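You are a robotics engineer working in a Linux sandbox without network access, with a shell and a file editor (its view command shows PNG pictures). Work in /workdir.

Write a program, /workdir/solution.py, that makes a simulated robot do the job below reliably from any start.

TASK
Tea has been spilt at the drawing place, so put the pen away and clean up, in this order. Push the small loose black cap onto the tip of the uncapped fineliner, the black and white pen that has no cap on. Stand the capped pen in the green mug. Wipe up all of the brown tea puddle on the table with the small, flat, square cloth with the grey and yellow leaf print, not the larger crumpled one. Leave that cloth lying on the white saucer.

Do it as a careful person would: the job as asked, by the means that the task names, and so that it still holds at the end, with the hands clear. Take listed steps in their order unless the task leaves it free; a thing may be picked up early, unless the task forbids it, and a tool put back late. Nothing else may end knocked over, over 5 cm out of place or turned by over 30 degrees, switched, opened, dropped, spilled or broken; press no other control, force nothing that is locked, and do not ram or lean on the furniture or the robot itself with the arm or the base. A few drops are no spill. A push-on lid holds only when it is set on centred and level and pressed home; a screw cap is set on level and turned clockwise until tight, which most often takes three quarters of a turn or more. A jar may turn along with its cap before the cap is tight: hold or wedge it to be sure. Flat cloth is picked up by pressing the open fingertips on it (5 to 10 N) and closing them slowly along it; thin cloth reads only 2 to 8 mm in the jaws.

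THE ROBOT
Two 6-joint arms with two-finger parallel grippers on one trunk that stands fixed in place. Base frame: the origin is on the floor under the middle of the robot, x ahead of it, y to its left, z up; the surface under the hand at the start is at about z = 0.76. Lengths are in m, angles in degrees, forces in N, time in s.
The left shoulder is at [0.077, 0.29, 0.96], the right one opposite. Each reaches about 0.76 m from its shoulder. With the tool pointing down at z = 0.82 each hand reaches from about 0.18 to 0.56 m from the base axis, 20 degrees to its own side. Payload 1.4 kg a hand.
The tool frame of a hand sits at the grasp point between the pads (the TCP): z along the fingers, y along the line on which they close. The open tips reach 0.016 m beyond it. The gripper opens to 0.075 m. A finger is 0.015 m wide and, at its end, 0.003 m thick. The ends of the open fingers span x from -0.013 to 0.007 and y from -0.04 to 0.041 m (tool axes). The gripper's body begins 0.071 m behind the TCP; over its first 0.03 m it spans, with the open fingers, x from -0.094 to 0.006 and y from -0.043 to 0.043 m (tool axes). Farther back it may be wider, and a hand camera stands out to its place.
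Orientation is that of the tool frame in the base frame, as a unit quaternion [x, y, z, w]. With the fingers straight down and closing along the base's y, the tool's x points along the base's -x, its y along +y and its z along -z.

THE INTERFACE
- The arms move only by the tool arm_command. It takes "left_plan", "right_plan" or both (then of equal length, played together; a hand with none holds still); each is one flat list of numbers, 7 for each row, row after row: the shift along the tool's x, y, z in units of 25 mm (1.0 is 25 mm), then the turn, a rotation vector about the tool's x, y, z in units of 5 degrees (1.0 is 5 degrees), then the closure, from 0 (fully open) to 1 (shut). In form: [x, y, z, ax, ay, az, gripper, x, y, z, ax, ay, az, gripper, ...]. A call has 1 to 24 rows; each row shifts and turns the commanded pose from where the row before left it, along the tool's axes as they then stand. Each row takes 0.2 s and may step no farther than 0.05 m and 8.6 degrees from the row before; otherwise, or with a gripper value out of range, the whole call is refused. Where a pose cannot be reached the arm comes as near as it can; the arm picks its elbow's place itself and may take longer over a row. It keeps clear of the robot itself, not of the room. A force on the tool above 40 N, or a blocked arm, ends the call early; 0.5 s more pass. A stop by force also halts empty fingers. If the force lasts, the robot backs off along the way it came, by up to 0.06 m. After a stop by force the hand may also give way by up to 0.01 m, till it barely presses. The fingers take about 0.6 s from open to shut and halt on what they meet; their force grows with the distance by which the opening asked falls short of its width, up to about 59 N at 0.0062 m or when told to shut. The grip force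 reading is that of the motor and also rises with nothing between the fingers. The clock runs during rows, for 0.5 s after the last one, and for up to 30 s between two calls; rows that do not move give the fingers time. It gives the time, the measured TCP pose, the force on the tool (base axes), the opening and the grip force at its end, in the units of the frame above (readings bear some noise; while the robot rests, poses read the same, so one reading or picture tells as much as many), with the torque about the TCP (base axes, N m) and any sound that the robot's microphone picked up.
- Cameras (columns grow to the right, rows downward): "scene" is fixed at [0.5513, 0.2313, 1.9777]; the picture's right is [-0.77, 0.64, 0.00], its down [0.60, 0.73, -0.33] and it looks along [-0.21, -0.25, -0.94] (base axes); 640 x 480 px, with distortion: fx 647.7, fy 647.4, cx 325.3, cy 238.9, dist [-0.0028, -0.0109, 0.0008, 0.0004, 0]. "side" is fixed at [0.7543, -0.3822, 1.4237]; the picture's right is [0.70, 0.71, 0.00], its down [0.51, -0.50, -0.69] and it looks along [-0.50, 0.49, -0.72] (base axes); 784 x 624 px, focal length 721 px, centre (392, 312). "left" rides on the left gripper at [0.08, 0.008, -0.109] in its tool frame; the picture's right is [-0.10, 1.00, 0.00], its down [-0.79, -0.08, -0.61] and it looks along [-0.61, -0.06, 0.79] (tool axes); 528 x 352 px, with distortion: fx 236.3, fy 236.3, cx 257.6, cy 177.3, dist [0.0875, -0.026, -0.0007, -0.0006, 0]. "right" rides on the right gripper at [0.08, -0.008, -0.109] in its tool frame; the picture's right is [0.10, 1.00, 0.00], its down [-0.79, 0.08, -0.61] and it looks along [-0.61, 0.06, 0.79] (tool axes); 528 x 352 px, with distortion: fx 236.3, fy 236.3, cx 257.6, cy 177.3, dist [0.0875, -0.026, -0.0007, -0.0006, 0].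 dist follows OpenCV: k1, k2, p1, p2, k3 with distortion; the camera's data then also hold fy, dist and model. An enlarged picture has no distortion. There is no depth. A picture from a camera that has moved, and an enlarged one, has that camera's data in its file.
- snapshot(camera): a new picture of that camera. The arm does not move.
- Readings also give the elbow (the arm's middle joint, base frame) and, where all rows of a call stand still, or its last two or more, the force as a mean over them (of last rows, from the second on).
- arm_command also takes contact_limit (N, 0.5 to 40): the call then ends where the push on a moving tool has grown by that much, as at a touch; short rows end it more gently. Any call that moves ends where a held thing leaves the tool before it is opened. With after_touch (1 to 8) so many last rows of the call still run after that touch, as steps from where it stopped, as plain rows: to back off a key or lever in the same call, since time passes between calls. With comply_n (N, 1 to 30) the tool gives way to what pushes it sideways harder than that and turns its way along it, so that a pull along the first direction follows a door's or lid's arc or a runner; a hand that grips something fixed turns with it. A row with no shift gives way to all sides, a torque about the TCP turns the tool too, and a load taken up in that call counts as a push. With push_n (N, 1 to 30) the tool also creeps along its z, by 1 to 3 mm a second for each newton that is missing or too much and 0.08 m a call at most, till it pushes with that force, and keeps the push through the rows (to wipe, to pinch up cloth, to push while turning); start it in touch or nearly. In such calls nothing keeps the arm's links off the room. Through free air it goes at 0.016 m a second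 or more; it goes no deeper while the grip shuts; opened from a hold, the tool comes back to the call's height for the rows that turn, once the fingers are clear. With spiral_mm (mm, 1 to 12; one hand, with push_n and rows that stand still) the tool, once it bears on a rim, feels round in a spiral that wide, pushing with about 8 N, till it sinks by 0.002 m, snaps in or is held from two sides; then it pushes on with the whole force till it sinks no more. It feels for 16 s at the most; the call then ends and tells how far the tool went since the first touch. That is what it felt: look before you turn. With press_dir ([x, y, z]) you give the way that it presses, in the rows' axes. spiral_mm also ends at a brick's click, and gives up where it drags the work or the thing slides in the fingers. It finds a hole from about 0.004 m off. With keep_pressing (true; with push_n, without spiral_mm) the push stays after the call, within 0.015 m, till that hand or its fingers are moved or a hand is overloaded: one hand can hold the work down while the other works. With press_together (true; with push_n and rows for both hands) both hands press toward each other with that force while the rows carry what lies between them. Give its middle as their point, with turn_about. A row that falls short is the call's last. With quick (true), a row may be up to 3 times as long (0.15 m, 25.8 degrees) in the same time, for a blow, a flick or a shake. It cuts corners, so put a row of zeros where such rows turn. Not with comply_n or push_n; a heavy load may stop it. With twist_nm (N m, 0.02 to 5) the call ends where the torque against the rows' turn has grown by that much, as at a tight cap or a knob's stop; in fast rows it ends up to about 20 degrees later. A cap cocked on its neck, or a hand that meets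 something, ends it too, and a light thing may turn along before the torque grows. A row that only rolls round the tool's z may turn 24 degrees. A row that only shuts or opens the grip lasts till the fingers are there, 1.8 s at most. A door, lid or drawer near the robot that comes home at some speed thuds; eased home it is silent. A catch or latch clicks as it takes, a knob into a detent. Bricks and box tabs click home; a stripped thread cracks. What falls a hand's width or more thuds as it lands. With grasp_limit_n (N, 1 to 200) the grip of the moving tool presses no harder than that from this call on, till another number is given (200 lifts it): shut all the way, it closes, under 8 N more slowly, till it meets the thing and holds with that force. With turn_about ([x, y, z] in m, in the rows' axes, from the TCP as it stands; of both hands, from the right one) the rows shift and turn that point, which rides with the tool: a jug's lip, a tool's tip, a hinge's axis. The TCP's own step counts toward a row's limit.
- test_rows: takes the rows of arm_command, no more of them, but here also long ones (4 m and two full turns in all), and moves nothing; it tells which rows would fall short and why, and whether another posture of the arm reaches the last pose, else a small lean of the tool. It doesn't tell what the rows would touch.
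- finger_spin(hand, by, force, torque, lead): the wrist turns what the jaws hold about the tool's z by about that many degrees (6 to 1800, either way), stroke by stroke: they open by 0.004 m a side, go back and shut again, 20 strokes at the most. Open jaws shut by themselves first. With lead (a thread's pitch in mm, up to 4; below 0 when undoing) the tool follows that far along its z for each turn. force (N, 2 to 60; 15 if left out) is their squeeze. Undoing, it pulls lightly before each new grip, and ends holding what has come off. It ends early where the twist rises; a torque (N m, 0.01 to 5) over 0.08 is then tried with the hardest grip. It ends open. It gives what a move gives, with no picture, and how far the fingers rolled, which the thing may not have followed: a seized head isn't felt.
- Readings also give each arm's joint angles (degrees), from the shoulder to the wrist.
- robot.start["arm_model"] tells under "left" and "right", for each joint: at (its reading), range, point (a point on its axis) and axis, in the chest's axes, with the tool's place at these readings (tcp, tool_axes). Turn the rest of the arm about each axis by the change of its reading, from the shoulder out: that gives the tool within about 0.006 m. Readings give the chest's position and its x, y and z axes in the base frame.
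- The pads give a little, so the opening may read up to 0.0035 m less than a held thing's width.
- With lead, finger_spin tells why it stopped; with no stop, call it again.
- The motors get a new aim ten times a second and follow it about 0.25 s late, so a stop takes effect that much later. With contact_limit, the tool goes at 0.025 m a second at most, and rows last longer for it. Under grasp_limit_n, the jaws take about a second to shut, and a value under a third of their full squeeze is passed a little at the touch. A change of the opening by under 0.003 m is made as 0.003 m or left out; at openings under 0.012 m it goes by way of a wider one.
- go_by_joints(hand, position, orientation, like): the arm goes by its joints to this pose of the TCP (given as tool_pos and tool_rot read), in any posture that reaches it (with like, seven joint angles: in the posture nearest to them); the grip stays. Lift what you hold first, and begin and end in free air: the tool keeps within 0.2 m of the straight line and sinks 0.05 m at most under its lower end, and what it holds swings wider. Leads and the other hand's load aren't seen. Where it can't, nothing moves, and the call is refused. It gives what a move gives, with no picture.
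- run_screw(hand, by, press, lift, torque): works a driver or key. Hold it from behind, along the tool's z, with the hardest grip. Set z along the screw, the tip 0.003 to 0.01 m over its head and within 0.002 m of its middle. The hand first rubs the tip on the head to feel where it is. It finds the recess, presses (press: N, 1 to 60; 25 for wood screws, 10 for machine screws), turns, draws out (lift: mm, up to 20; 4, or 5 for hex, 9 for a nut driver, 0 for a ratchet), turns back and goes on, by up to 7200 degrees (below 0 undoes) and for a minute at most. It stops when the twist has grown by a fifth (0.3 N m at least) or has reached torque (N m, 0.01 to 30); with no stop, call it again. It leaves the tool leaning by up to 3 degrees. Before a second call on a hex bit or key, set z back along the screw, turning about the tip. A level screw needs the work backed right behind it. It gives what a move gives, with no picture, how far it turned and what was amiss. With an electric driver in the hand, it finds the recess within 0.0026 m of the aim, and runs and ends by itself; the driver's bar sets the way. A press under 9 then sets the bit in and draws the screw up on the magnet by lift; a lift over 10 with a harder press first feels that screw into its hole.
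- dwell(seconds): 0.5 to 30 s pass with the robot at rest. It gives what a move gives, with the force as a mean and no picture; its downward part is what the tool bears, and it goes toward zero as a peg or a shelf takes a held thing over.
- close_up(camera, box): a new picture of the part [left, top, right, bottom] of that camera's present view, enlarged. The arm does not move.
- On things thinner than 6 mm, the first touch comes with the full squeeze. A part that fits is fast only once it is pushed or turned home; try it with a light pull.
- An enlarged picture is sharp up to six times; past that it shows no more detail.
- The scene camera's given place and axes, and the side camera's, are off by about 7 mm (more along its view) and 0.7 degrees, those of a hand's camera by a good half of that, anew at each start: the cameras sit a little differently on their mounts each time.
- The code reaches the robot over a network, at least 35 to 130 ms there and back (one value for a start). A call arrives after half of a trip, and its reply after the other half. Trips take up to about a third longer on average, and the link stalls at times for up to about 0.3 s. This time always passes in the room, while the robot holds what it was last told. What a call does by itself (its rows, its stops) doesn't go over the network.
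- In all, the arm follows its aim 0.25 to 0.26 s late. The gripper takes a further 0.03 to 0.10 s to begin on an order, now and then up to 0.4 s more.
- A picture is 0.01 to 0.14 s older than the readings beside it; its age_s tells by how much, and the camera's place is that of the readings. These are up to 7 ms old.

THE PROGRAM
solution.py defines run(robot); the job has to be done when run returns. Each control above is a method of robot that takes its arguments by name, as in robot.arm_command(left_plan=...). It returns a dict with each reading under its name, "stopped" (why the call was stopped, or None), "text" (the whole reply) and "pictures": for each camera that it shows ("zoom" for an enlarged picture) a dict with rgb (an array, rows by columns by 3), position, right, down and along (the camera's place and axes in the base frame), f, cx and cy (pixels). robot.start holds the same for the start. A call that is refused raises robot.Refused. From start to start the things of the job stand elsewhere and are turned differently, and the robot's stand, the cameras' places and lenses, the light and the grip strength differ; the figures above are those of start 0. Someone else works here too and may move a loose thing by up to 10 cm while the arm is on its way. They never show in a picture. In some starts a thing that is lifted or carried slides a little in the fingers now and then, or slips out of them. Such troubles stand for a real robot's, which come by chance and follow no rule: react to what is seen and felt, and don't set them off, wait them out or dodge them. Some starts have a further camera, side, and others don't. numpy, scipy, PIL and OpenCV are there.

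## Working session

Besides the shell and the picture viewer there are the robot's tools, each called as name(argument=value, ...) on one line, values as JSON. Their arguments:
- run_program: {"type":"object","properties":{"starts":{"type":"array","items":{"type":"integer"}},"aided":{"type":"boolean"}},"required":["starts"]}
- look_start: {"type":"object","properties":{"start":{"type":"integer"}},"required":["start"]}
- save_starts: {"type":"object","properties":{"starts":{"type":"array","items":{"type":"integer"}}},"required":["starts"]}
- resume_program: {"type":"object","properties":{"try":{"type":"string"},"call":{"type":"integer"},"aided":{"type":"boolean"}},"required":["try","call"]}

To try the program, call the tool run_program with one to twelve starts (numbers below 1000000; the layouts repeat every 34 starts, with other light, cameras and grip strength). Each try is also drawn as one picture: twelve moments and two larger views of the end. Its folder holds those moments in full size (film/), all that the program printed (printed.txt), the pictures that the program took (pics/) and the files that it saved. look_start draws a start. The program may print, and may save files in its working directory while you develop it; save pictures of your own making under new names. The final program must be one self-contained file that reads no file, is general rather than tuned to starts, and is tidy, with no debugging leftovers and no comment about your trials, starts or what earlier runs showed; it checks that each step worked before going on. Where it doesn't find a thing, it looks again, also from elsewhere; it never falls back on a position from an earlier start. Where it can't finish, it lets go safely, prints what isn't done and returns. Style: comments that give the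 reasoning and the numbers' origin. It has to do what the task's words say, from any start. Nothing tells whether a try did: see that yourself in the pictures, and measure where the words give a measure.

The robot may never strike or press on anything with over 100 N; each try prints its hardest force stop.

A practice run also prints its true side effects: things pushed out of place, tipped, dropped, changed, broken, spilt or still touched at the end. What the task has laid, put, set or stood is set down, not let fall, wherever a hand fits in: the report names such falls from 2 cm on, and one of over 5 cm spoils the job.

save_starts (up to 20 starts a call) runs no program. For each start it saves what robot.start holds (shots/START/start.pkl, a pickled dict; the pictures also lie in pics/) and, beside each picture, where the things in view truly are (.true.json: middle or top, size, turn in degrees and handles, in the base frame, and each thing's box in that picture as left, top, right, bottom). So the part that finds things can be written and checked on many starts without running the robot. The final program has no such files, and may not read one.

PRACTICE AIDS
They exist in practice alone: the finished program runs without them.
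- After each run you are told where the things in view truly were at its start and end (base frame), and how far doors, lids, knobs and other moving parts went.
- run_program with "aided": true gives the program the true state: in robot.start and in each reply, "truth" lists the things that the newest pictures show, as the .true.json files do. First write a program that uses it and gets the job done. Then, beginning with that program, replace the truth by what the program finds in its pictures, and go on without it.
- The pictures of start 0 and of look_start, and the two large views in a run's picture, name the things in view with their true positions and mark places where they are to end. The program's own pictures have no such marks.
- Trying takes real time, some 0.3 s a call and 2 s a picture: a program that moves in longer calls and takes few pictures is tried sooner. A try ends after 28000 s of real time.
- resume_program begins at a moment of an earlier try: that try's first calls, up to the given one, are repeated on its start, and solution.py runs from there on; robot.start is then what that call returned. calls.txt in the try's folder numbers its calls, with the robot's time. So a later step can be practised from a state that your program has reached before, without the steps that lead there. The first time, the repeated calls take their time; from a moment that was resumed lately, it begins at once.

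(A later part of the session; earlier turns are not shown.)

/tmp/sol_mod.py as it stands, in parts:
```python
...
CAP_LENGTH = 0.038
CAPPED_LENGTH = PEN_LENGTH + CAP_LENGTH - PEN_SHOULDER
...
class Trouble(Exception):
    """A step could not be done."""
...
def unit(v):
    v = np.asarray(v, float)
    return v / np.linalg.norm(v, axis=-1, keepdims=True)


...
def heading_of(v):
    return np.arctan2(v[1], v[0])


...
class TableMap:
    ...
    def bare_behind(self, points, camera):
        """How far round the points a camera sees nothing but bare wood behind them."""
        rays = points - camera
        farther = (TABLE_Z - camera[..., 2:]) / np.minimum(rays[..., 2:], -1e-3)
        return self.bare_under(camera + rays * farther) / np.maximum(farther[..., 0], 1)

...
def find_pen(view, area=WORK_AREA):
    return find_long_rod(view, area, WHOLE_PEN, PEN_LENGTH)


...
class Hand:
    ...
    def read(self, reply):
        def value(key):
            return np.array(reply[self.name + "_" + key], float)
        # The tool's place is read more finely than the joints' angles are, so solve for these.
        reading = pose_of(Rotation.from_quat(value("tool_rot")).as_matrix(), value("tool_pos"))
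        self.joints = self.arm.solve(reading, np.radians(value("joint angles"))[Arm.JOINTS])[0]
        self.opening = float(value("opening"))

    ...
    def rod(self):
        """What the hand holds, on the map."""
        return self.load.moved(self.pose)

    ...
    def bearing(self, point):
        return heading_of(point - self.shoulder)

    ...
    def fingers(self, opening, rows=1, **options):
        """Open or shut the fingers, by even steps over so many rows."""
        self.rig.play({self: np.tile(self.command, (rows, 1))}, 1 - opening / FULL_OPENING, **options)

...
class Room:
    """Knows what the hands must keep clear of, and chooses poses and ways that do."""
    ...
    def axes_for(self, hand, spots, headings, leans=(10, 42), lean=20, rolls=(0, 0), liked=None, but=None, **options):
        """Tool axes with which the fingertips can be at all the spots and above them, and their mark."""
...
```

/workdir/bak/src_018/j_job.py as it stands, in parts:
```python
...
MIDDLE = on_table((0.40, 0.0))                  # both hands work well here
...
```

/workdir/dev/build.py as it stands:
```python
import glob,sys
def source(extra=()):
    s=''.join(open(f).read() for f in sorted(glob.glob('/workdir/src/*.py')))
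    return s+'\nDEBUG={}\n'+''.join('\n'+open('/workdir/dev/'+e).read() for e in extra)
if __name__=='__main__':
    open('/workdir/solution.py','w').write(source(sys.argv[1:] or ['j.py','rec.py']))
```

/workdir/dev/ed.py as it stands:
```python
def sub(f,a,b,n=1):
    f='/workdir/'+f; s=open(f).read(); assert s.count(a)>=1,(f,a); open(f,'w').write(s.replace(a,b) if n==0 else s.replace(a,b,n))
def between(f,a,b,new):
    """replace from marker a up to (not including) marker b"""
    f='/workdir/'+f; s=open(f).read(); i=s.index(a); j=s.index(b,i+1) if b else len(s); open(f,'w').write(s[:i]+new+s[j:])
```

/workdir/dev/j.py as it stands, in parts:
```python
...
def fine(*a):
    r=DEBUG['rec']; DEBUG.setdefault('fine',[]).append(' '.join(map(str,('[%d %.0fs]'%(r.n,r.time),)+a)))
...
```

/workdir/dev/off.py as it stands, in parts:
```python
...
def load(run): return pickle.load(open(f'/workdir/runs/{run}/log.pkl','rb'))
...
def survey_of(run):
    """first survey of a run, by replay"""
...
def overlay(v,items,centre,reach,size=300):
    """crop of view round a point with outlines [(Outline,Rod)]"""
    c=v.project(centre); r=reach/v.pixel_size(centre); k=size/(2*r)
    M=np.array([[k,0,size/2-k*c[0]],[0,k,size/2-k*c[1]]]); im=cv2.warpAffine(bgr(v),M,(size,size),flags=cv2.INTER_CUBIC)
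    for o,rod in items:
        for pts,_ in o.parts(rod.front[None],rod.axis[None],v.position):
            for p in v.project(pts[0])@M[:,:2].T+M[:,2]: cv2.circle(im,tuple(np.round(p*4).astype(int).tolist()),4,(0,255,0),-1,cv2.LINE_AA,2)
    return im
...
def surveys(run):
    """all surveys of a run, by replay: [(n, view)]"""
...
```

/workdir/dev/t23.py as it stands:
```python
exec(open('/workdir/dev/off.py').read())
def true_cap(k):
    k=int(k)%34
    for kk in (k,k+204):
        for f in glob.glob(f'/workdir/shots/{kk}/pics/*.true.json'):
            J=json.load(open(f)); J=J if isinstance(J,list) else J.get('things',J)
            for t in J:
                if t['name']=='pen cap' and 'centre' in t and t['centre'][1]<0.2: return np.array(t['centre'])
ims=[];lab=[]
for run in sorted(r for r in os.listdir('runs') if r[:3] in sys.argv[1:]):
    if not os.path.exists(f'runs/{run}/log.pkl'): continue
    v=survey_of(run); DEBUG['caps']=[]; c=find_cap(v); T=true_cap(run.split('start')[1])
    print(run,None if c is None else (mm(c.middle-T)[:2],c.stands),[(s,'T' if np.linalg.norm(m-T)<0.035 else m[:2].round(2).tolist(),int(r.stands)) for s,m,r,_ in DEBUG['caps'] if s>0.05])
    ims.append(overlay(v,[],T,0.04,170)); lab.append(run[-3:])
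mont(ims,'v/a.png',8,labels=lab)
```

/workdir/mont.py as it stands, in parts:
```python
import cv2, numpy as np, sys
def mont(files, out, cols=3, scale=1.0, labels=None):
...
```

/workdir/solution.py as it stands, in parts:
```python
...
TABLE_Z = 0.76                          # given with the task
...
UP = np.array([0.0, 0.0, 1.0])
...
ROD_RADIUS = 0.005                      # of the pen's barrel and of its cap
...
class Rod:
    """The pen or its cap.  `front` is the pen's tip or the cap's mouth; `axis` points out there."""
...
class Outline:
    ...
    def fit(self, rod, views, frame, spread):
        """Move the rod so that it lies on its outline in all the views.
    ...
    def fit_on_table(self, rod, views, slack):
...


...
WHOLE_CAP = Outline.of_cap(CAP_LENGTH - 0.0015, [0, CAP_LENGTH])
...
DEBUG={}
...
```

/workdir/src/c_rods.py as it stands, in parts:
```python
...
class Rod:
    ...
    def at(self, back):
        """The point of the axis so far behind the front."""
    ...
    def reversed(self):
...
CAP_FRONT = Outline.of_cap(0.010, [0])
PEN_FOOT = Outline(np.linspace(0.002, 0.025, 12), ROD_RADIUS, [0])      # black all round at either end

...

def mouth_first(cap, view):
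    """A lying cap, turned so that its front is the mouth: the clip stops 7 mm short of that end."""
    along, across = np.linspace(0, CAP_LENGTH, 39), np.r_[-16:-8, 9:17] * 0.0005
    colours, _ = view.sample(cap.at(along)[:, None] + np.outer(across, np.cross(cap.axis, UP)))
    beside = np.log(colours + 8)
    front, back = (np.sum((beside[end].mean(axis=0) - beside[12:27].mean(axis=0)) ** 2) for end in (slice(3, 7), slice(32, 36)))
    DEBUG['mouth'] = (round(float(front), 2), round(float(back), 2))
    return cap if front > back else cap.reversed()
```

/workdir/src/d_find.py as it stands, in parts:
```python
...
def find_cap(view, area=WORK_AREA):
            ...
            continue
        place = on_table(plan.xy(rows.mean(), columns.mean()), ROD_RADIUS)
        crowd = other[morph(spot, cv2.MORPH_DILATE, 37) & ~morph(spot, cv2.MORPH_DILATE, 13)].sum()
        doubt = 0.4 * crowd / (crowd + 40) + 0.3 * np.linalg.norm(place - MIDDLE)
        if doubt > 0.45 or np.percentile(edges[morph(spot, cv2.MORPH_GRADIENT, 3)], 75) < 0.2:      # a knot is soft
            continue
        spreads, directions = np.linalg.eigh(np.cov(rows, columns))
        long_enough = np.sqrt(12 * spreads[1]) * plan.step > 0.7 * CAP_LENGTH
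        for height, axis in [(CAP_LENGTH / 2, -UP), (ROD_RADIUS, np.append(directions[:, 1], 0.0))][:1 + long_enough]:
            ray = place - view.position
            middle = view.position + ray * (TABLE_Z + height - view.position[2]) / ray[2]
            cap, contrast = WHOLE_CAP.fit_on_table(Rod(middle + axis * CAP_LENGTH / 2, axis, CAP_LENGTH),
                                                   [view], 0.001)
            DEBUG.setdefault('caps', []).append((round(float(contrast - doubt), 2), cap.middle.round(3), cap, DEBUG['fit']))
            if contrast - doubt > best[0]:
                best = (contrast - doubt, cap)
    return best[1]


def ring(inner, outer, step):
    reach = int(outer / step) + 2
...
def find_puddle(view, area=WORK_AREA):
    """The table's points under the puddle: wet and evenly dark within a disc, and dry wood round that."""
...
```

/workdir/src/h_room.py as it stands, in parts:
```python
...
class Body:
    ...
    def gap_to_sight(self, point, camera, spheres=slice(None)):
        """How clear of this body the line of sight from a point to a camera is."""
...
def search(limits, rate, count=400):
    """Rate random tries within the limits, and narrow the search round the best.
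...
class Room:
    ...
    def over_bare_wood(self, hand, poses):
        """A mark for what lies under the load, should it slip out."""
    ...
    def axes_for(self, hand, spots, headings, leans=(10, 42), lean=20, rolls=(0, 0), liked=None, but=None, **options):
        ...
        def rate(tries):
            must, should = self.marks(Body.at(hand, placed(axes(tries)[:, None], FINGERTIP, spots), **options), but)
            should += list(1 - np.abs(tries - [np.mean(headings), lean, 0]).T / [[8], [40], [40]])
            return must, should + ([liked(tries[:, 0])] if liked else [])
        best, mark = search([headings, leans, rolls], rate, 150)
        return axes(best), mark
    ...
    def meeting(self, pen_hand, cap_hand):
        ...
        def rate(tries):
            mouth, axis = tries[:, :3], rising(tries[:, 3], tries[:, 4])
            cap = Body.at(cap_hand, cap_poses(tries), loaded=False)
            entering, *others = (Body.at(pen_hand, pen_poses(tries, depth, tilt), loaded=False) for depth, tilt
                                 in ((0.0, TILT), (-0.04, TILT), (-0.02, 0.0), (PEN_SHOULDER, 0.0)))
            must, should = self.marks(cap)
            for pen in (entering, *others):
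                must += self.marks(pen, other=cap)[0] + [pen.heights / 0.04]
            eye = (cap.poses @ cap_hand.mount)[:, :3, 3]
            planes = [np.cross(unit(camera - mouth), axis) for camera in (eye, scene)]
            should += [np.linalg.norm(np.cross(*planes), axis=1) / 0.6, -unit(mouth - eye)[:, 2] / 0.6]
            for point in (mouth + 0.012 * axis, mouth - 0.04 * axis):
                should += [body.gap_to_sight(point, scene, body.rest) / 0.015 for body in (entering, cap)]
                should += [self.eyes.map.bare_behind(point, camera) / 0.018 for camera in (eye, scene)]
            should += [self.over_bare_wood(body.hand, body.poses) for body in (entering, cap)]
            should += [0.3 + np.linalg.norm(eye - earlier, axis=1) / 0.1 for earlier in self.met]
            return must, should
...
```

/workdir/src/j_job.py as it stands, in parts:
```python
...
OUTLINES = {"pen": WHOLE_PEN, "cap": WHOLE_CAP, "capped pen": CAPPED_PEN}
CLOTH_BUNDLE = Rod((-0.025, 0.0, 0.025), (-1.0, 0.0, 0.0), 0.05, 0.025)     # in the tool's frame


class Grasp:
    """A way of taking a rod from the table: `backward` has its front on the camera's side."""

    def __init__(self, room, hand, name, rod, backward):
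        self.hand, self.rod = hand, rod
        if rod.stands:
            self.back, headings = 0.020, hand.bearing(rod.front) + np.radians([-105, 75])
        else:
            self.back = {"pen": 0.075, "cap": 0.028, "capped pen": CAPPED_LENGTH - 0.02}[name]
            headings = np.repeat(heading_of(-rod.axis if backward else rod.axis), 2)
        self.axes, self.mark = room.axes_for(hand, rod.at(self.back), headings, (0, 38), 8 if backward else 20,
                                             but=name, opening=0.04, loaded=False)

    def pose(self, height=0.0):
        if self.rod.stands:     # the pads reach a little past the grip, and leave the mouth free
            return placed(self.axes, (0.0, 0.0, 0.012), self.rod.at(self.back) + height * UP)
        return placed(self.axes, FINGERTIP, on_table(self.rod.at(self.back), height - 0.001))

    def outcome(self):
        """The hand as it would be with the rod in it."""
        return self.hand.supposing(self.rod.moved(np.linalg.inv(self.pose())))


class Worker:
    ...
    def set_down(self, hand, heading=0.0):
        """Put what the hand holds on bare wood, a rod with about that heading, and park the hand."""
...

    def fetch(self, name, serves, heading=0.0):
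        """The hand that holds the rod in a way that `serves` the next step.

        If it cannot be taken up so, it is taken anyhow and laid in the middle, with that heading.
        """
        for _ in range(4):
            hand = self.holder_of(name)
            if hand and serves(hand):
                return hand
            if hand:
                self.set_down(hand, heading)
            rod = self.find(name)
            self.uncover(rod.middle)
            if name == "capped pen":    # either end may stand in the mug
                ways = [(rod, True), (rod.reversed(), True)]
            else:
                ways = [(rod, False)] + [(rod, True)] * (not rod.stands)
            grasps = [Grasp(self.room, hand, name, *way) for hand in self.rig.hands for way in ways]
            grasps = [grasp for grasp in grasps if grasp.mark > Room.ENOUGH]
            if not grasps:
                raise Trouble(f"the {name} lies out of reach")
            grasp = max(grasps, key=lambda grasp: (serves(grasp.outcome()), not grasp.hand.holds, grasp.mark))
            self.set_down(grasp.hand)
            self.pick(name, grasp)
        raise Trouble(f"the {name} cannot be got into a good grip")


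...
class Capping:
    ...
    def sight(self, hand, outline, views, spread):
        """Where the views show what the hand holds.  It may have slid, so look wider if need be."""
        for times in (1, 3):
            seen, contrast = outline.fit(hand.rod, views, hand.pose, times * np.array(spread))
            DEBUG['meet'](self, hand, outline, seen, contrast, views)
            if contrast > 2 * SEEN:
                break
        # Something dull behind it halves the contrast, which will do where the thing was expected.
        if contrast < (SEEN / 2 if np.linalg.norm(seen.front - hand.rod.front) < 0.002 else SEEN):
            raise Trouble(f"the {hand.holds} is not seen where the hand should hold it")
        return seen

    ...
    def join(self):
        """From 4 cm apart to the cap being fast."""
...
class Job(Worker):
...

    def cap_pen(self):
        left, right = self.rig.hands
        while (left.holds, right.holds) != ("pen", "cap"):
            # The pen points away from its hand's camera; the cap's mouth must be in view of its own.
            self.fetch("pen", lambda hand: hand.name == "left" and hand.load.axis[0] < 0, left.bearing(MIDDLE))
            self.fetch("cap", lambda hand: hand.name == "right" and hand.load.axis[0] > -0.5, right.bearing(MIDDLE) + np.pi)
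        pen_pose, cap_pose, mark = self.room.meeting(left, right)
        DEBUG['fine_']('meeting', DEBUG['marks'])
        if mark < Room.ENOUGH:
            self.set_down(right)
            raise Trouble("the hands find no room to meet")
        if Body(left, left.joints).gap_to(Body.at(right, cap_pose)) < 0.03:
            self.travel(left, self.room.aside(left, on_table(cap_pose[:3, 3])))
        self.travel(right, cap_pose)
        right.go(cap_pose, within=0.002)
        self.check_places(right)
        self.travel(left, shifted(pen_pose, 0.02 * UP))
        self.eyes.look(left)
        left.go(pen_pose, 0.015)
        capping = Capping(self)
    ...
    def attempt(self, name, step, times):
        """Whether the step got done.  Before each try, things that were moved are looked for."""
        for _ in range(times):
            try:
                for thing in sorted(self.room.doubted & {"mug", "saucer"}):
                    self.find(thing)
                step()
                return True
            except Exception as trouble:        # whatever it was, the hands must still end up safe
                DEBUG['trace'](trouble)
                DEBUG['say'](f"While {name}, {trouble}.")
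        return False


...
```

View /workdir/v/a.png

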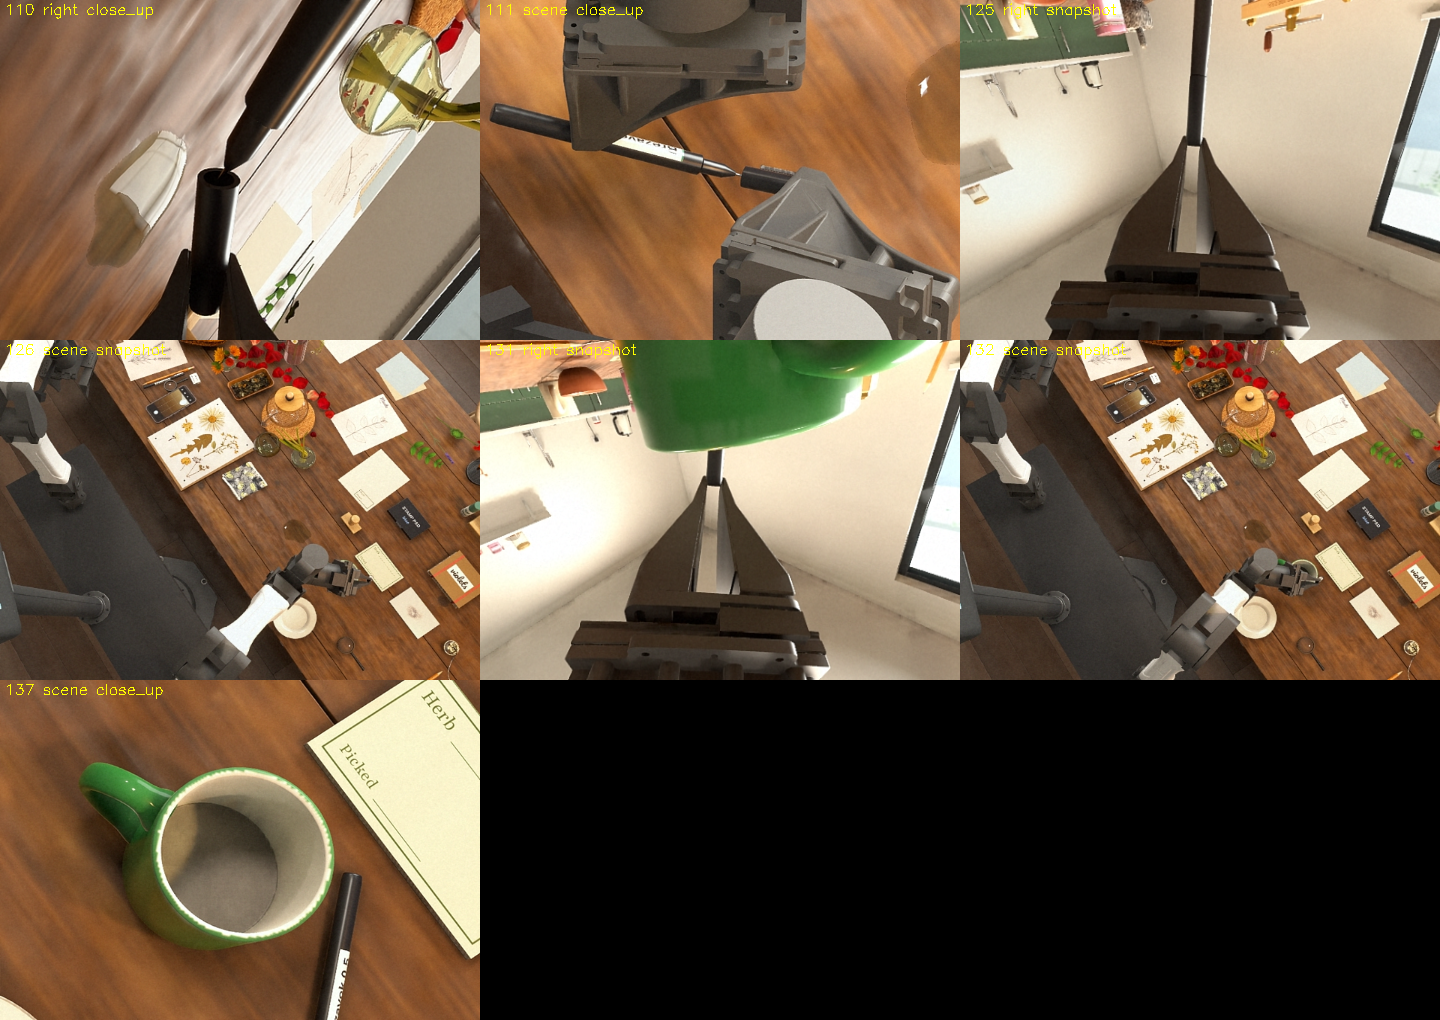

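```bash
cd /workdir && cat > /tmp/e.py <<'E'
exec(open('/workdir/dev/ed.py').read())
between('src/c_rods.py','PEN_FOOT =','def mouth_first','\n\n')
sub('src/d_find.py','''                best = (contrast - doubt, cap)
''','''                best = (contrast - doubt, cap if cap.stands else mouth_first(cap, view))
''')
between('src/j_job.py','class Grasp:','    def pose(self, height','''class Grasp:
    """A way of taking a rod from the table, so far behind its front.  `backward` has that end on
    the camera's side of the fingers."""

    def __init__(self, room, hand, name, rod, back, backward):
        self.hand, self.rod, self.back = hand, rod, back
        if rod.stands:
            headings = hand.bearing(rod.front) + np.radians([-105, 75])
        else:
            headings = np.repeat(heading_of(-rod.axis if backward else rod.axis), 2)
        self.axes, self.mark = room.axes_for(hand, rod.at(back), headings, (0, 38), 8 if backward else 20,
                                             but=name, opening=0.04, loaded=False)

''')
sub('src/j_job.py','''CLOTH_BUNDLE =''','''# How far behind its front a lying rod is best taken: the part that has to go in stays free.
GRIPS = {"pen": 0.075, "cap": 0.028, "capped pen": CAPPED_LENGTH - 0.02}
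CLOTH_BUNDLE =''')
sub('src/j_job.py','''    def fetch(self, name, serves''','''    def grasps(self, name, rod):
        """The ways in which the hands can take a rod: at its best place or, failing that, at others."""
        ends = [rod, rod.reversed()] if name == "capped pen" else [rod]     # either end may stand in the mug
        for backs in ([GRIPS[name]], rod.length * np.array([0.15, 0.5, 0.85])):
            ways = [(rod, CAP_LENGTH / 2 + 0.001, False)] if rod.stands else list(itertools.product(ends, backs, (False, True)))
            grasps = [Grasp(self.room, hand, name, *way) for hand in self.rig.hands for way in ways]
            if any(grasp.mark > Room.ENOUGH for grasp in grasps):
                return [grasp for grasp in grasps if grasp.mark > Room.ENOUGH]
        raise Trouble(f"the {name} lies out of reach")

    def fetch(self, name, serves''')
between('src/j_job.py','''            if name == "capped pen":    # either end may stand in the mug
                ways = [(rod, True)''','''            self.set_down(grasp.hand)''','''            grasp = max(self.grasps(name, rod), key=lambda grasp: (serves(grasp.outcome()), not grasp.hand.holds, grasp.mark))
''')
between('src/j_job.py','''    def cap_pen(self):''','''        pen_pose, cap_pose, mark''','''    def cap_pen(self):
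        def pen_serves(hand):       # it points away from the hand's camera, and well clear of the fingers
            return hand.name == "left" and hand.load.axis[0] < 0 and 0.065 < hand.load.front @ hand.load.axis < 0.095

        def cap_serves(hand):       # its mouth is in view of the hand's camera
            return hand.name == "right" and hand.load.axis[0] > -0.5 and hand.load.front @ hand.load.axis > 0.02

        left, right = self.rig.hands
        while (left.holds, right.holds) != ("pen", "cap") or not (pen_serves(left) and cap_serves(right)):
            self.fetch("pen", pen_serves, left.bearing(MIDDLE))
            self.fetch("cap", cap_serves, right.bearing(MIDDLE) + np.pi)
''')
E
python3 /tmp/e.py; cat dev/dry.py; cat dev/sim.py | head -40; grep -h "meeting" runs/023*/fine.txt | cut -c1-420 | sed 's/.*), array(\[\(.*\)\]), array.*/\1/' | head -14
```

```text
# offline dry run of the whole flow with perception faked
import sys; sys.argv=[sys.argv[0]]+sys.argv[1:]
exec(open('/workdir/dev/sim.py').read().split("if __name__")[0])
for k in('located','pick','meet','tip','cloth','wet','bare'): DEBUG[k]=lambda *a:None
DEBUG['say']=print; DEBUG['trace']=lambda e:isinstance(e,Trouble) or print(traceback.format_exc()); DEBUG['fine_']=lambda *a:(print('   ',a[0],*([a[1][0],a[1][1].min(),a[1][2].round(2)] if isinstance(a[1],tuple) else a[1:])) if os.environ.get('V') else None)
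TableMap.shows_wood=lambda s,v,p:0.0
Outline.fit=lambda s,rod,*a:(rod,0.6)
def dry(k,change=None):
    job,f=setup(k); e=job.eyes; world=dict(job.places)
    def look(h): v=e.camera(h.name); v.located=True; return v
    e.look=look; e.whole=e.camera; e.close=lambda n,*a:e.camera(n); e.survey=lambda *a:e.camera('scene')
    G=globals(); G['pen_in_mug']=lambda *a:job.room.stood_pen is not None; G['tea_left']=lambda *a:np.zeros((0,3))
    for n in FINDERS: FINDERS[n]=lambda v,n=n:world.get(n)
    old=Hand.release if not hasattr(Hand,'rel0') else Hand.rel0; Hand.rel0=old
    def release(h,*a):
        if h.holds=='cloth': world['cloth']=world['cloth']-world['cloth'].mean(0)+on_table(h.pose[:3,3])
        elif h.holds:
            r=h.rod; ax=r.axis if r.stands else unit(r.axis*[1,1,0]); world[h.holds]=r if r.stands else Rod(on_table(r.middle,0.005)+ax*r.length/2,ax,r.length)
            if os.environ.get('V'): print('    released',h.holds,h.name,r.middle.round(3),r.axis.round(2))
        old(h,*a)
    Hand.release=release
    def join(c): c.measure(); c.left.go(c.pen_pose(TILT,c.AIM)); c.brace(); c.guide(0.0,np.array([0.023,0,0]),(0,0,0)); c.pulse(15); return True
    Capping.join=join; job.world=world
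    if change: change(job)
    return job
def whole(job):
    out=[]
    for s in(job.cap_pen,job.stand_pen,job.wipe_tea,job.leave_cloth,job.let_go): t=time.time(); out.append('%s %.0f'%(job.attempt(s.__name__,s,2),time.time()-t))
    return out
if __name__=='__main__':
    for k in sys.argv[1:]: print(k,whole(dry(int(k))))
# offline: a fake robot that follows commands exactly; planning over layouts with the true places
exec(open('/workdir/dev/off.py').read())
from tools_tab import truth
os.chdir('/workdir')
class Fake:
    def __init__(s,k):
        s.start=pickle.load(open(f'shots/{k}/start.pkl','rb')); s.n=0; s.rows=0
def setup(k):
    f=Fake(k); job=Job(f); rig=job.rig
    def play(paths,closure=None,**o):
        paths=rig.fine_enough(paths)
        for h,p in paths.items():
            h.command=p[-1]; h.joints=p[-1].copy(); f.rows+=len(p)
            if closure is not None: h.closure=closure; h.opening=max(0.075*(1-closure),0.008)
    rig.play=play
    T=truth(k); v=survey_of('008_start0'); base=np.array([0.416,0.084]); sh=np.array(T['0.5 mm fineliner pen']['centre'][:2])-base
    m=TableMap.__new__(TableMap); m.plan=MAP.plan.__class__.__new__(Plan); m.plan.origin=MAP.plan.origin+sh; m.plan.step=0.001
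    bare=BARE.copy(); g=np.dstack(np.meshgrid(np.arange(bare.shape[0]),np.arange(bare.shape[1]),indexing='ij'))*0.001+m.plan.origin
    mug=T.get('mug') or {'centre':[0.55,-0.2,0],'yaw':0}; sau=T['saucer']
    for c,r in((mug['centre'],0.05),(sau['centre'],0.062)): bare&=np.linalg.norm(g-c[:2],axis=2)>r
    m.bare=cv2.distanceTransform(bare.astype(np.uint8),cv2.DIST_L2,3)*0.001; job.eyes.map=m
    P=job.places; a=level(np.radians(-9)); P['pen']=Rod(on_table(base+sh,0.005)+0.06*a,a,PEN_LENGTH)
    P['cap']=Rod(on_table(np.array([0.339,0])+sh),-UP,CAP_LENGTH); P['mug']=Mug(on_table(mug['centre']),level(np.radians(mug['yaw']))); P['saucer']=on_table(sau['centre'])
    x,y=np.mgrid[-48:49:2,-48:49:2]*0.001; sq=np.stack([x.ravel(),y.ravel(),0*x.ravel()],1)
    P['cloth']=on_table(np.array([0.442,0.163])+sh)+sq@turn(UP*np.radians(-6)).T; P['puddle']=on_table(np.array([0.47,-0.05])+sh)+sq[np.linalg.norm(sq,axis=1)<0.042]
    for h in rig.hands: h.go(job.parking(h),0.04)
    job.room.far=0.05+max(middle_of(p)[0] for p in P.values())
    return job,f
MAP=TableMap(survey_of('008_start0')); BARE=MAP.bare>0
BARE[100:420,230:480]=True
def desc(A): return 'hd %4.0f lean %2.0f'%(np.degrees(heading_of(np.cross(A[:,1],UP))),np.degrees(np.arccos(-A[2,2])))
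1.57, 2.48, 1.03, 1.09, 3.73, 1.96, 4.91, 1.72, 1.94, 5.08, 1.57, 1.77, 1.27, 1.24
1.48, 0.93, 0.78, 1.08, 2.44, 2.06, 0.93, 3.19, 1.37, 5.29, 1.  , 3.4 , 1.12, 0.97
1.66, 1.1 , 0.97, 1.33, 2.82, 2.15, 1.92, 1.3 , 1.21, 5.45, 1.16, 3.06, 1.06, 1.08
1.5 , 1.06, 0.77, 1.32, 2.75, 2.2 , 1.72, 1.85, 0.97, 5.66, 0.93, 3.5 , 1.13, 0.93
1.26, 2.18, 0.84, 1.14, 2.99, 1.2 , 2.72, 2.51, 1.29, 3.6 , 0.94, 2.51, 1.12, 0.93
1.37, 2.23, 0.99, 1.29, 1.76, 1.85, 3.48, 2.15, 1.17, 4.8 , 1.35, 2.5 , 1.06, 0.99
1.35, 0.98, 0.81, 1.11, 3.4 , 1.81, 0.96, 3.56, 1.52, 4.86, 1.92, 2.15, 0.82, 1.25
1.17, 2.62, 1.08, 1.21, 4.13, 1.86, 4.72, 2.17, 2.33, 4.95, 2.35, 2.72, 1.13, 1.24
1.87, 2.08, 1.12, 1.12, 2.71, 2.18, 4.78, 1.2 , 1.25, 5.51, 3.02, 2.28, 1.12, 1.18
1.39, 2.14, 0.97, 1.07, 2.35, 1.75, 3.41, 2.89, 1.39, 4.63, 1.55, 3.05, 1.27, 1.08
2.09, 2.61, 0.93, 0.96, 2.68, 1.55, 3.56, 3.05, 1.56, 4.32, 3.3 , 3.51, 1.28, 1.06
1.27, 1.27, 0.69, 1.25, 2.29, 1.76, 1.05, 2.6 , 1.04, 4.57, 1.03, 2.43, 0.99, 0.86
```

```bash
cd /workdir && cat > /tmp/e.py <<'E'
exec(open('/workdir/dev/ed.py').read())
sub('src/j_job.py','''            ways = [(rod, CAP_LENGTH / 2 + 0.001, False)] if rod.stands else list(itertools.product(ends, backs, (False, True)))
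''','''            ways = [(rod, STANDING_GRIP, False)] if rod.stands else list(itertools.product(ends, backs, (False, True)))
''')
sub('src/j_job.py','''CLOTH_BUNDLE =''','''STANDING_GRIP = 0.020       # the same for a standing cap
CLOTH_BUNDLE =''')
between('src/h_room.py','''            should += [np.linalg.norm(np.cross(*planes)''','''            return must, should
        best, mark = search([(0.30''','''            should += [np.linalg.norm(np.cross(*planes), axis=1) / 0.6, -unit(mouth - eye)[:, 2] / 0.3 - 1]
            for point in (mouth + 0.012 * axis, mouth - 0.01 * axis, mouth - 0.04 * axis):
                should += [body.gap_to_sight(point, scene, body.rest) / 0.015 for body in (entering, cap)]
                should += [self.eyes.map.bare_behind(point, camera) / 0.012 - 0.5 for camera in (eye, scene)]
            should += [self.over_bare_wood(body.hand, body.poses) for body in (entering, cap)]
            should += [0.4 + np.linalg.norm(eye - earlier, axis=1) / 0.1 for earlier in self.met]
''')
sub('src/j_job.py','for times in (1, 3):','for times in (1, 3):')
E
python3 /tmp/e.py; time V=1 python3 dev/dry.py 3 8 11 2>&1 | cut -c1-220; python3 dev/t23.py 018 020 023 024 2>&1 | cut -c1-130
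```

```text
    meeting [1.06 2.79 2.57 1.97 2.19 2.36 2.77 1.83 2.19 2.72 1.11 2.4  1.71 1.5 ] 1.0 [ 0.37 -0.07  0.85 -1.86  0.37  0.53  2.17]
    released pen left [ 0.385 -0.039  0.838] [-0.27 -0.89  0.36]
    mug [1.25 1.   3.81 0.94] 0.69 [ 0.81  0.24 -0.  ]
    released capped pen right [ 0.533 -0.266  0.826] [ 0.15  0.17 -0.97]
    cloth marks {'left': array([ 1.23,  0.97,  1.  , -1.46]), 'right': array([0.99, 1.24, 0.98, 1.65])}
    wipe [1.1 1. ] 0.8 [ 0.2  22.46 -7.87]
    wipe [1.09 1.07] 0.75 [-0.04 29.23 -9.95]
    cloth off the saucer by 0.005465277027953116
3 ['True 6', 'True 2', 'True 9', 'True 1', 'True 0']
    meeting [1.61 3.15 1.9  2.02 2.27 1.64 2.86 1.82 1.2  1.96 1.17 1.36 1.72 1.66] 0.84 [ 0.4   0.02  0.86 -1.69  0.47  0.69  2.07]
    released pen left [0.405 0.054 0.845] [-0.11 -0.88  0.46]
    mug [1.47 1.   4.1  0.9 ] 0.68 [ 0.77  0.24 -0.  ]
    released capped pen right [ 0.542 -0.201  0.826] [ 0.15  0.16 -0.98]
    cloth marks {'left': array([1.23, 0.99, 0.97, 1.53]), 'right': array([-0.19,  1.01,  0.98,  1.92])}
    wipe [0.98 1.44] 0.75 [-0.4  29.91 -2.88]
    wipe [0.98 1.43] 0.71 [-0.68 31.79  4.77]
    cloth off the saucer by 0.004773343283478328
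8 ['True 6', 'True 2', 'True 8', 'True 1', 'True 0']
    meeting [1.48 3.21 2.62 1.98 2.23 2.2  2.77 1.75 1.37 2.1  1.13 1.71 1.73 1.64] 1.04 [ 0.34 -0.06  0.86 -1.62  0.5   0.48  2.25]
    released pen left [ 0.343 -0.03   0.844] [-0.04 -0.88  0.48]
    mug [1.32 1.   3.97 0.93] 0.73 [ 0.79  0.26 -0.01]
    released capped pen right [ 0.481 -0.317  0.826] [ 0.16  0.18 -0.97]
    cloth marks {'left': array([1.24, 1.01, 1.  , 0.99]), 'right': array([1.  , 1.43, 1.43, 1.09])}
    wipe [2.35 1.43] 0.99 [ 0.52 19.55  0.01]
    wipe [2.16 1.43] 0.99 [ 0.53 19.41 -0.34]
    cloth off the saucer by 0.0050770020540838595
11 ['True 4', 'True 2', 'True 7', 'True 1', 'True 0']
018_start0 (array([-4. ,  2.8]), np.True_) [(0.51, 'T', 1)]
018_start1 (array([-5. , -6.5]), np.True_) [(0.36, 'T', 1)]
018_start10 (array([ 3.5, -4.1]), np.True_) [(0.37, 'T', 1)]
018_start2 (array([ -8.1, -12.5]), np.True_) [(0.56, 'T', 1)]
018_start3 (array([-4.7,  4. ]), np.True_) [(0.37, 'T', 1)]
018_start6 (array([-14.8,  -4.2]), np.True_) [(0.29, 'T', 1)]
018_start7 (array([ 6.1, -0.6]), np.True_) [(0.47, 'T', 1)]
018_start9 (array([-8.2,  9.8]), np.True_) [(0.59, 'T', 1)]
020_start101 (array([10.1,  7.8]), np.True_) [(0.59, 'T', 1)]
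020_start102 (array([ 5.3, -1.1]), np.True_) [(0.4, 'T', 1)]
020_start103 (array([1.5, 8. ]), np.True_) [(0.47, 'T', 1), (0.09, [0.68, 0.14], 1)]
020_start104 (array([22.5, -6.6]), np.True_) [(0.55, 'T', 1)]
020_start105 (array([  9.5, -16. ]), np.True_) [(0.6, 'T', 1)]
020_start106 (array([10.1, -7.3]), np.True_) [(0.82, 'T', 1), (0.74, 'T', 0)]
020_start107 (array([-1.2,  4.6]), np.True_) [(0.41, 'T', 1)]
020_start108 (array([17.5,  0. ]), np.True_) [(0.49, 'T', 1)]
023_start319 (array([ 0. , -3.4]), np.True_) [(0.55, 'T', 1)]
023_start320 (array([ 6.8, -7.2]), np.True_) [(0.5, 'T', 1)]
023_start322 (array([-6.4, -7.7]), np.True_) [(0.35, 'T', 1)]
023_start323 (array([ 4.7, -0.7]), np.True_) [(0.45, 'T', 1)]
023_start324 (array([ 4.3, -5.9]), np.True_) [(0.65, 'T', 1)]
023_start326 (array([3.2, 7.3]), np.True_) [(0.41, 'T', 1)]
023_start327 (array([ 6.9, -9.2]), np.True_) [(0.61, 'T', 1)]
023_start329 (array([-2.4,  4.3]), np.True_) [(0.49, 'T', 1)]
023_start330 (array([11.6, 16.5]), np.True_) [(0.51, 'T', 1)]
023_start331 (array([9.1, 3.5]), np.True_) [(0.54, 'T', 1)]
023_start332 (array([-2.7,  3. ]), np.True_) [(0.39, 'T', 1)]
023_start333 (array([ 6.1, -2. ]), np.True_) [(0.55, 'T', 1)]
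024_start200 (array([ -0.9, -10.1]), np.True_) [(0.27, 'T', 1)]
024_start201 (array([9.3, 4.3]), np.True_) [(0.28, 'T', 1)]
024_start202 (array([ -8.8, -13.7]), np.True_) [(0.37, 'T', 1)]
024_start205 (array([-4.9, 17.5]), np.True_) [(0.49, 'T', 1), (0.07, [0.68, 0.15], 1)]
024_start206 (array([-3.5,  4.1]), np.True_) [(0.51, 'T', 1)]
024_start207 (array([-13.7,  -8.6]), np.True_) [(0.27, 'T', 1)]
024_start232 (array([20.3, -7.5]), np.True_) [(0.7, 'T', 1)]
024_start233 (array([  0.5, -11.9]), np.True_) [(0.63, 'T', 1)]
real	0m50.819s
user	0m47.727s
sys	0m3.192s
```

```bash
cd /workdir && cat > /tmp/e.py <<'E'
exec(open('/workdir/dev/ed.py').read())
between('src/d_find.py','''        for height, axis in [(CAP_LENGTH / 2, -UP)''','''    return best[1]


def ring''','''        ray, fits = place - view.position, []
        for height, axis in [(CAP_LENGTH / 2, -UP), (ROD_RADIUS, np.append(directions[:, 1], 0.0))][:1 + long_enough]:
            middle = view.position + ray * (TABLE_Z + height - view.position[2]) / ray[2]
            fits.append(WHOLE_CAP.fit_on_table(Rod(middle + axis * CAP_LENGTH / 2, axis, CAP_LENGTH), [view], 0.001))
        # Seen aslant, a standing cap always passes for a lying one, but a lying one seldom for a standing one.
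        cap, contrast = max(fits, key=lambda fit: fit[1] + 0.1 * fit[0].stands)
        DEBUG.setdefault('caps', []).append((round(float(contrast - doubt), 2), cap.middle.round(3), cap, DEBUG['fit']))
        if contrast - doubt > best[0]:
            best = (contrast - doubt, cap if cap.stands else mouth_first(cap, view))
''')
sub('src/j_job.py','''                DEBUG['say'](f"While {name}, {trouble}.")''','''                print(f"While {name}, {trouble}.")''')
sub('dev/j.py','''DEBUG['trace']=lambda e:isinstance(e,Trouble) or print(traceback.format_exc())''','''DEBUG['trace']=lambda e:(isinstance(e,Trouble) or print(traceback.format_exc()),fine('TROUBLE',e),print('[%d]'%DEBUG['rec'].n,end=' '))''')
open('/workdir/dev/build.py','w').write('''import glob,sys,re
def plain(): return ''.join(open(f).read() for f in sorted(glob.glob('/workdir/src/*.py')))
def source(extra=()):
    return plain()+'\\nDEBUG={}\\n'+''.join('\\n'+open('/workdir/dev/'+e).read() for e in extra)
def final():
    s=re.sub(r'(?m)^ *DEBUG.*\\n','',plain()); assert 'DEBUG' not in s; compile(s,'s','exec'); return s
if __name__=='__main__':
    open('/workdir/solution.py','w').write(final() if sys.argv[1:]==['final'] else source(sys.argv[1:] or ['j.py','rec.py']))
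''')
E
python3 /tmp/e.py; cat > dev/t31.py <<'E'
# false finds on the last survey of each run (no pen or cap on the table)
exec(open('/workdir/dev/off.py').read())
for run in sorted(r for r in os.listdir('runs') if r[:3] in sys.argv[1:]):
    S=surveys(run)
    if len(S)<2: continue
    v=S[-1][1]; out=[]
    for f in (find_pen,find_capped_pen,find_cap):
        DEBUG['ways']=None; r=f(v); out.append((None if r is None else r.middle[:2].round(2).tolist(),round(DEBUG['pen'],2) if f!=find_cap else '',DEBUG['ways']))
    p=find_puddle(v)
    print(run[-3:],out,None if p is None else p.mean(0)[:2].round(2))
E
time python3 dev/t31.py 020 023
```

```text
101 [(None, 0.4, None), (None, 0.38, None), (None, '', None)] [0.48 0.02]
102 [(None, 0.4, None), (None, 0.39, None), (None, '', None)] None
103 [([0.37, -0.06], 0.41, [0.29, 0.34]), (None, 0.39, None), (None, '', None)] [ 0.48 -0.1 ]
104 [(None, 0.36, None), (None, 0.38, None), (None, '', None)] None
105 [([0.47, 0.02], 0.97, [0.44, 0.59]), (None, 0.87, [0.24, 0.24]), ([0.4, -0.07], '', None)] [ 0.54 -0.12]
106 [([0.41, -0.43], 0.5, [0.33, 0.32]), (None, 0.44, [0.14, 0.14]), (None, '', None)] None
107 [(None, 0.4, [0.24, 0.24]), (None, 0.39, None), (None, '', None)] None
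108 [(None, 0.51, [0.15, 0.17]), (None, 0.49, [0.13, 0.13]), (None, '', None)] None
319 [(None, 0.36, None), (None, 0.39, None), (None, '', None)] None
320 [([0.37, 0.08], 0.92, [0.74, 0.52]), ([0.38, 0.08], 0.85, [0.25, 0.18]), ([0.32, -0.2], '', None)] None
322 [([0.44, -0.44], 0.53, [0.34, 0.41]), (None, 0.48, [0.19, 0.19]), (None, '', None)] None
323 [([0.5, -0.34], 0.42, [0.3, 0.3]), (None, 0.4, None), (None, '', None)] None
324 [(None, 0.35, None), (None, 0.34, None), (None, '', None)] None
326 [(None, 0.37, None), (None, 0.36, None), (None, '', None)] None
327 [([0.4, -0.39], 0.53, [0.32, 0.34]), (None, 0.48, [0.14, 0.15]), (None, '', None)] None
329 [(None, 0.39, None), (None, 0.4, [0.22, 0.22]), (None, '', None)] None
330 [(None, 0.45, [0.12, 0.16]), (None, 0.41, [0.12, 0.13]), (None, '', None)] None
331 [(None, 0.41, [0.05, 0.24]), (None, 0.39, None), (None, '', None)] None
332 [([0.64, -0.32], 0.41, [0.12, 0.35]), ([0.7, -0.22], 0.44, [0.28, 0.29]), (None, '', None)] None
333 [(None, 0.48, [0.17, 0.18]), (None, 0.48, [0.14, 0.14]), (None, '', None)] None
real	1m4.671s
user	1m3.663s
sys	0m1.816s
```

```bash
cd /workdir && for r in 101 103 105; do echo == $r; tail -5 runs/020_start$r/printed.txt | cut -c1-200; done; cat > dev/t32.py <<'E'
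exec(open('/workdir/dev/off.py').read())
out=[]
for run in sorted(r for r in os.listdir('runs') if r[:3] in sys.argv[1:]):
    if not os.path.exists(f'runs/{run}/log.pkl'): continue
    r=find_pen(survey_of(run)); out.append((round(DEBUG['pen'],2),DEBUG['ways']))
print(sorted(out))
for run in sorted(r for r in os.listdir('runs') if r[:3]=='024'):
    for k,v in surveys(run)[1:]:
        o=[]
        for f in (find_pen,find_capped_pen):
            DEBUG['ways']=None; r=f(v); o.append((None if r is None else r.middle[:2].round(2).tolist(),round(DEBUG['pen'],2),DEBUG['ways']))
        print(run[-3:],k,o)
E
python3 dev/t32.py 018 020 023 024
```

```text
== 101
Not done: nothing
[158 286s] tea [219, 105, 154, 94] cpu 41
== 103
[130 214s] While leaving the cloth on the saucer, the cloth cannot be brought to where it is needed.
[130 214s] While leaving the cloth on the saucer, the cloth cannot be brought to where it is needed.
[130 214s] While leaving the cloth on the saucer, the cloth cannot be brought to where it is needed.
Not done: wiping up the tea, leaving the cloth on the saucer
[130 214s] tea None cpu 47
== 105
[144 239s] While standing the pen in the mug, the capped pen is nowhere to be seen.
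[163 273s] While standing the pen in the mug, the capped pen is nowhere to be seen.
[182 305s] While standing the pen in the mug, the capped pen is nowhere to be seen.
Not done: capping the pen, standing the pen in the mug
[235 422s] tea [64, 33] cpu 120
[(0.93, [0.46, 0.55]), (0.94, [0.39, 0.61]), (0.95, [0.45, 0.65]), (0.96, [0.41, 0.73]), (0.96, [0.46, 0.61]), (0.96, [0.48, 0.63]), (0.97, [0.37, 0.68]), (0.97, [0.42, 0.67]), (0.97, [0.42, 0.77]), (0.97, [0.43, 0.62]), (0.97, [0.44, 0.71]), (0.97, [0.45, 0.6]), (0.97, [0.5, 0.71]), (0.97, [0.53, 0.68]), (0.98, [0.43, 0.77]), (0.98, [0.44, 0.74]), (0.98, [0.45, 0.73]), (0.98, [0.46, 0.77]), (0.98, [0.47, 0.63]), (0.98, [0.49, 0.76]), (0.98, [0.49, 0.83]), (0.98, [0.5, 0.75]), (0.98, [0.51, 0.74]), (0.98, [0.53, 0.55]), (0.98, [0.55, 0.83]), (0.99, [0.49, 0.86]), (0.99, [0.5, 0.76]), (0.99, [0.51, 0.77]), (0.99, [0.52, 0.84]), (0.99, [0.53, 0.62]), (0.99, [0.53, 0.66]), (0.99, [0.53, 0.78]), (0.99, [0.54, 0.85]), (0.99, [0.54, 0.89]), (0.99, [0.56, 0.75]), (0.99, [0.56, 0.86])]
200 25 [([0.43, 0.2], 0.51, [0.47, 0.47]), ([0.42, 0.19], 0.47, [0.3, 0.3])]
200 37 [([0.53, 0.21], 0.46, [0.22, 0.37]), (None, 0.43, [0.12, 0.13])]
200 65 [([0.45, 0.19], 0.5, [0.31, 0.31]), (None, 0.46, [0.19, 0.19])]
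200 93 [([0.45, 0.19], 0.5, [0.31, 0.31]), (None, 0.46, [0.19, 0.19])]
200 126 [([0.45, 0.19], 0.5, [0.31, 0.31]), (None, 0.46, [0.19, 0.19])]
200 267 [([0.46, -0.4], 0.44, [0.31, 0.34]), (None, 0.4, None)]
201 36 [([0.4, 0.01], 0.96, [0.71, 0.54]), ([0.4, 0.02], 0.88, [0.26, 0.26])]
201 54 [([0.41, -0.43], 0.48, [0.32, 0.36]), (None, 0.43, [0.1, 0.1])]
201 86 [([0.41, -0.43], 0.48, [0.32, 0.35]), (None, 0.43, [0.15, 0.15])]
201 296 [([0.41, -0.43], 0.48, [0.32, 0.32]), (None, 0.43, [0.11, 0.11])]
201 666 [([0.41, -0.43], 0.48, [0.33, 0.36]), (None, 0.43, [0.15, 0.15])]
201 674 [(None, 0.5, [0.21, 0.21]), (None, 0.46, [0.14, 0.14])]
201 935 [([0.4, 0.01], 0.87, [0.6, 0.42]), (None, 0.81, [0.2, 0.2])]
202 23 [([0.4, 0.02], 0.98, [0.5, 0.76]), (None, 0.91, [0.19, 0.19])]
202 161 [([0.58, -0.39], 0.4, [0.11, 0.27]), (None, 0.38, None)]
205 122 [([0.4, 0.15], 0.48, [0.3, 0.23]), (None, 0.45, [0.16, 0.16])]
205 184 [(None, 0.41, [0.2, 0.07]), (None, 0.38, None)]
206 124 [([0.4, -0.38], 0.48, [0.14, 0.4]), (None, 0.43, [0.18, 0.18])]
206 176 [([0.4, -0.38], 0.47, [0.14, 0.4]), (None, 0.43, [0.18, 0.18])]
207 43 [([0.43, 0.09], 0.46, [0.39, 0.43]), (None, 0.46, [0.17, 0.17])]
207 138 [([0.54, -0.38], 0.85, [0.61, 0.47]), ([0.54, -0.37], 0.88, [0.58, 0.58])]
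207 145 [([0.54, -0.38], 0.85, [0.52, 0.52]), ([0.54, -0.37], 0.89, [0.58, 0.58])]
207 203 [([0.54, -0.38], 0.84, [0.57, 0.51]), ([0.54, -0.37], 0.88, [0.57, 0.57])]
232 55 [([0.39, 0.01], 0.99, [0.53, 0.87]), ([0.39, -0.0], 0.92, [0.3, 0.3])]
232 175 [(None, 0.37, None), (None, 0.36, None)]
233 91 [([0.4, -0.09], 0.93, [0.75, 0.72]), ([0.4, -0.08], 1.0, [0.77, 0.77])]
233 172 [([0.64, -0.27], 0.4, [0.1, 0.3]), (None, 0.38, None)]
```

```bash
cd /workdir && cat > dev/t33.py <<'E'
exec(open('/workdir/dev/off.py').read())
ims=[];lab=[]
for run in sorted(r for r in os.listdir('runs') if r[:3] in sys.argv[1:]):
    if not os.path.exists(f'runs/{run}/log.pkl'): continue
    v=survey_of(run); r=find_pen(v); w=DEBUG['ways']
    if abs(w[0]-w[1])<0.16 or r.axis[0]<0:
        print(run,w,r.axis); ims.append(overlay(v,[],r.middle,0.075,400)); lab.append(run[-3:]+str(w))
mont(ims,'v/a.png',4,labels=lab)
E
python3 dev/t33.py 018 020 023 024
```

```text
018_start3 [0.53, 0.66] [ 0.9878 -0.1555  0.    ]
020_start105 [0.45, 0.6] [ 0.989  -0.1477  0.    ]
020_start106 [0.53, 0.55] [ 0.9876 -0.157   0.    ]
023_start319 [0.46, 0.55] [ 0.9883 -0.1522  0.    ]
023_start320 [0.53, 0.68] [ 0.9907 -0.1362  0.    ]
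023_start332 [0.53, 0.62] [ 0.9905 -0.1372  0.    ]
024_start207 [0.48, 0.63] [ 0.99  -0.141  0.   ]
024_start232 [0.46, 0.61] [ 0.9886 -0.1504  0.    ]
```

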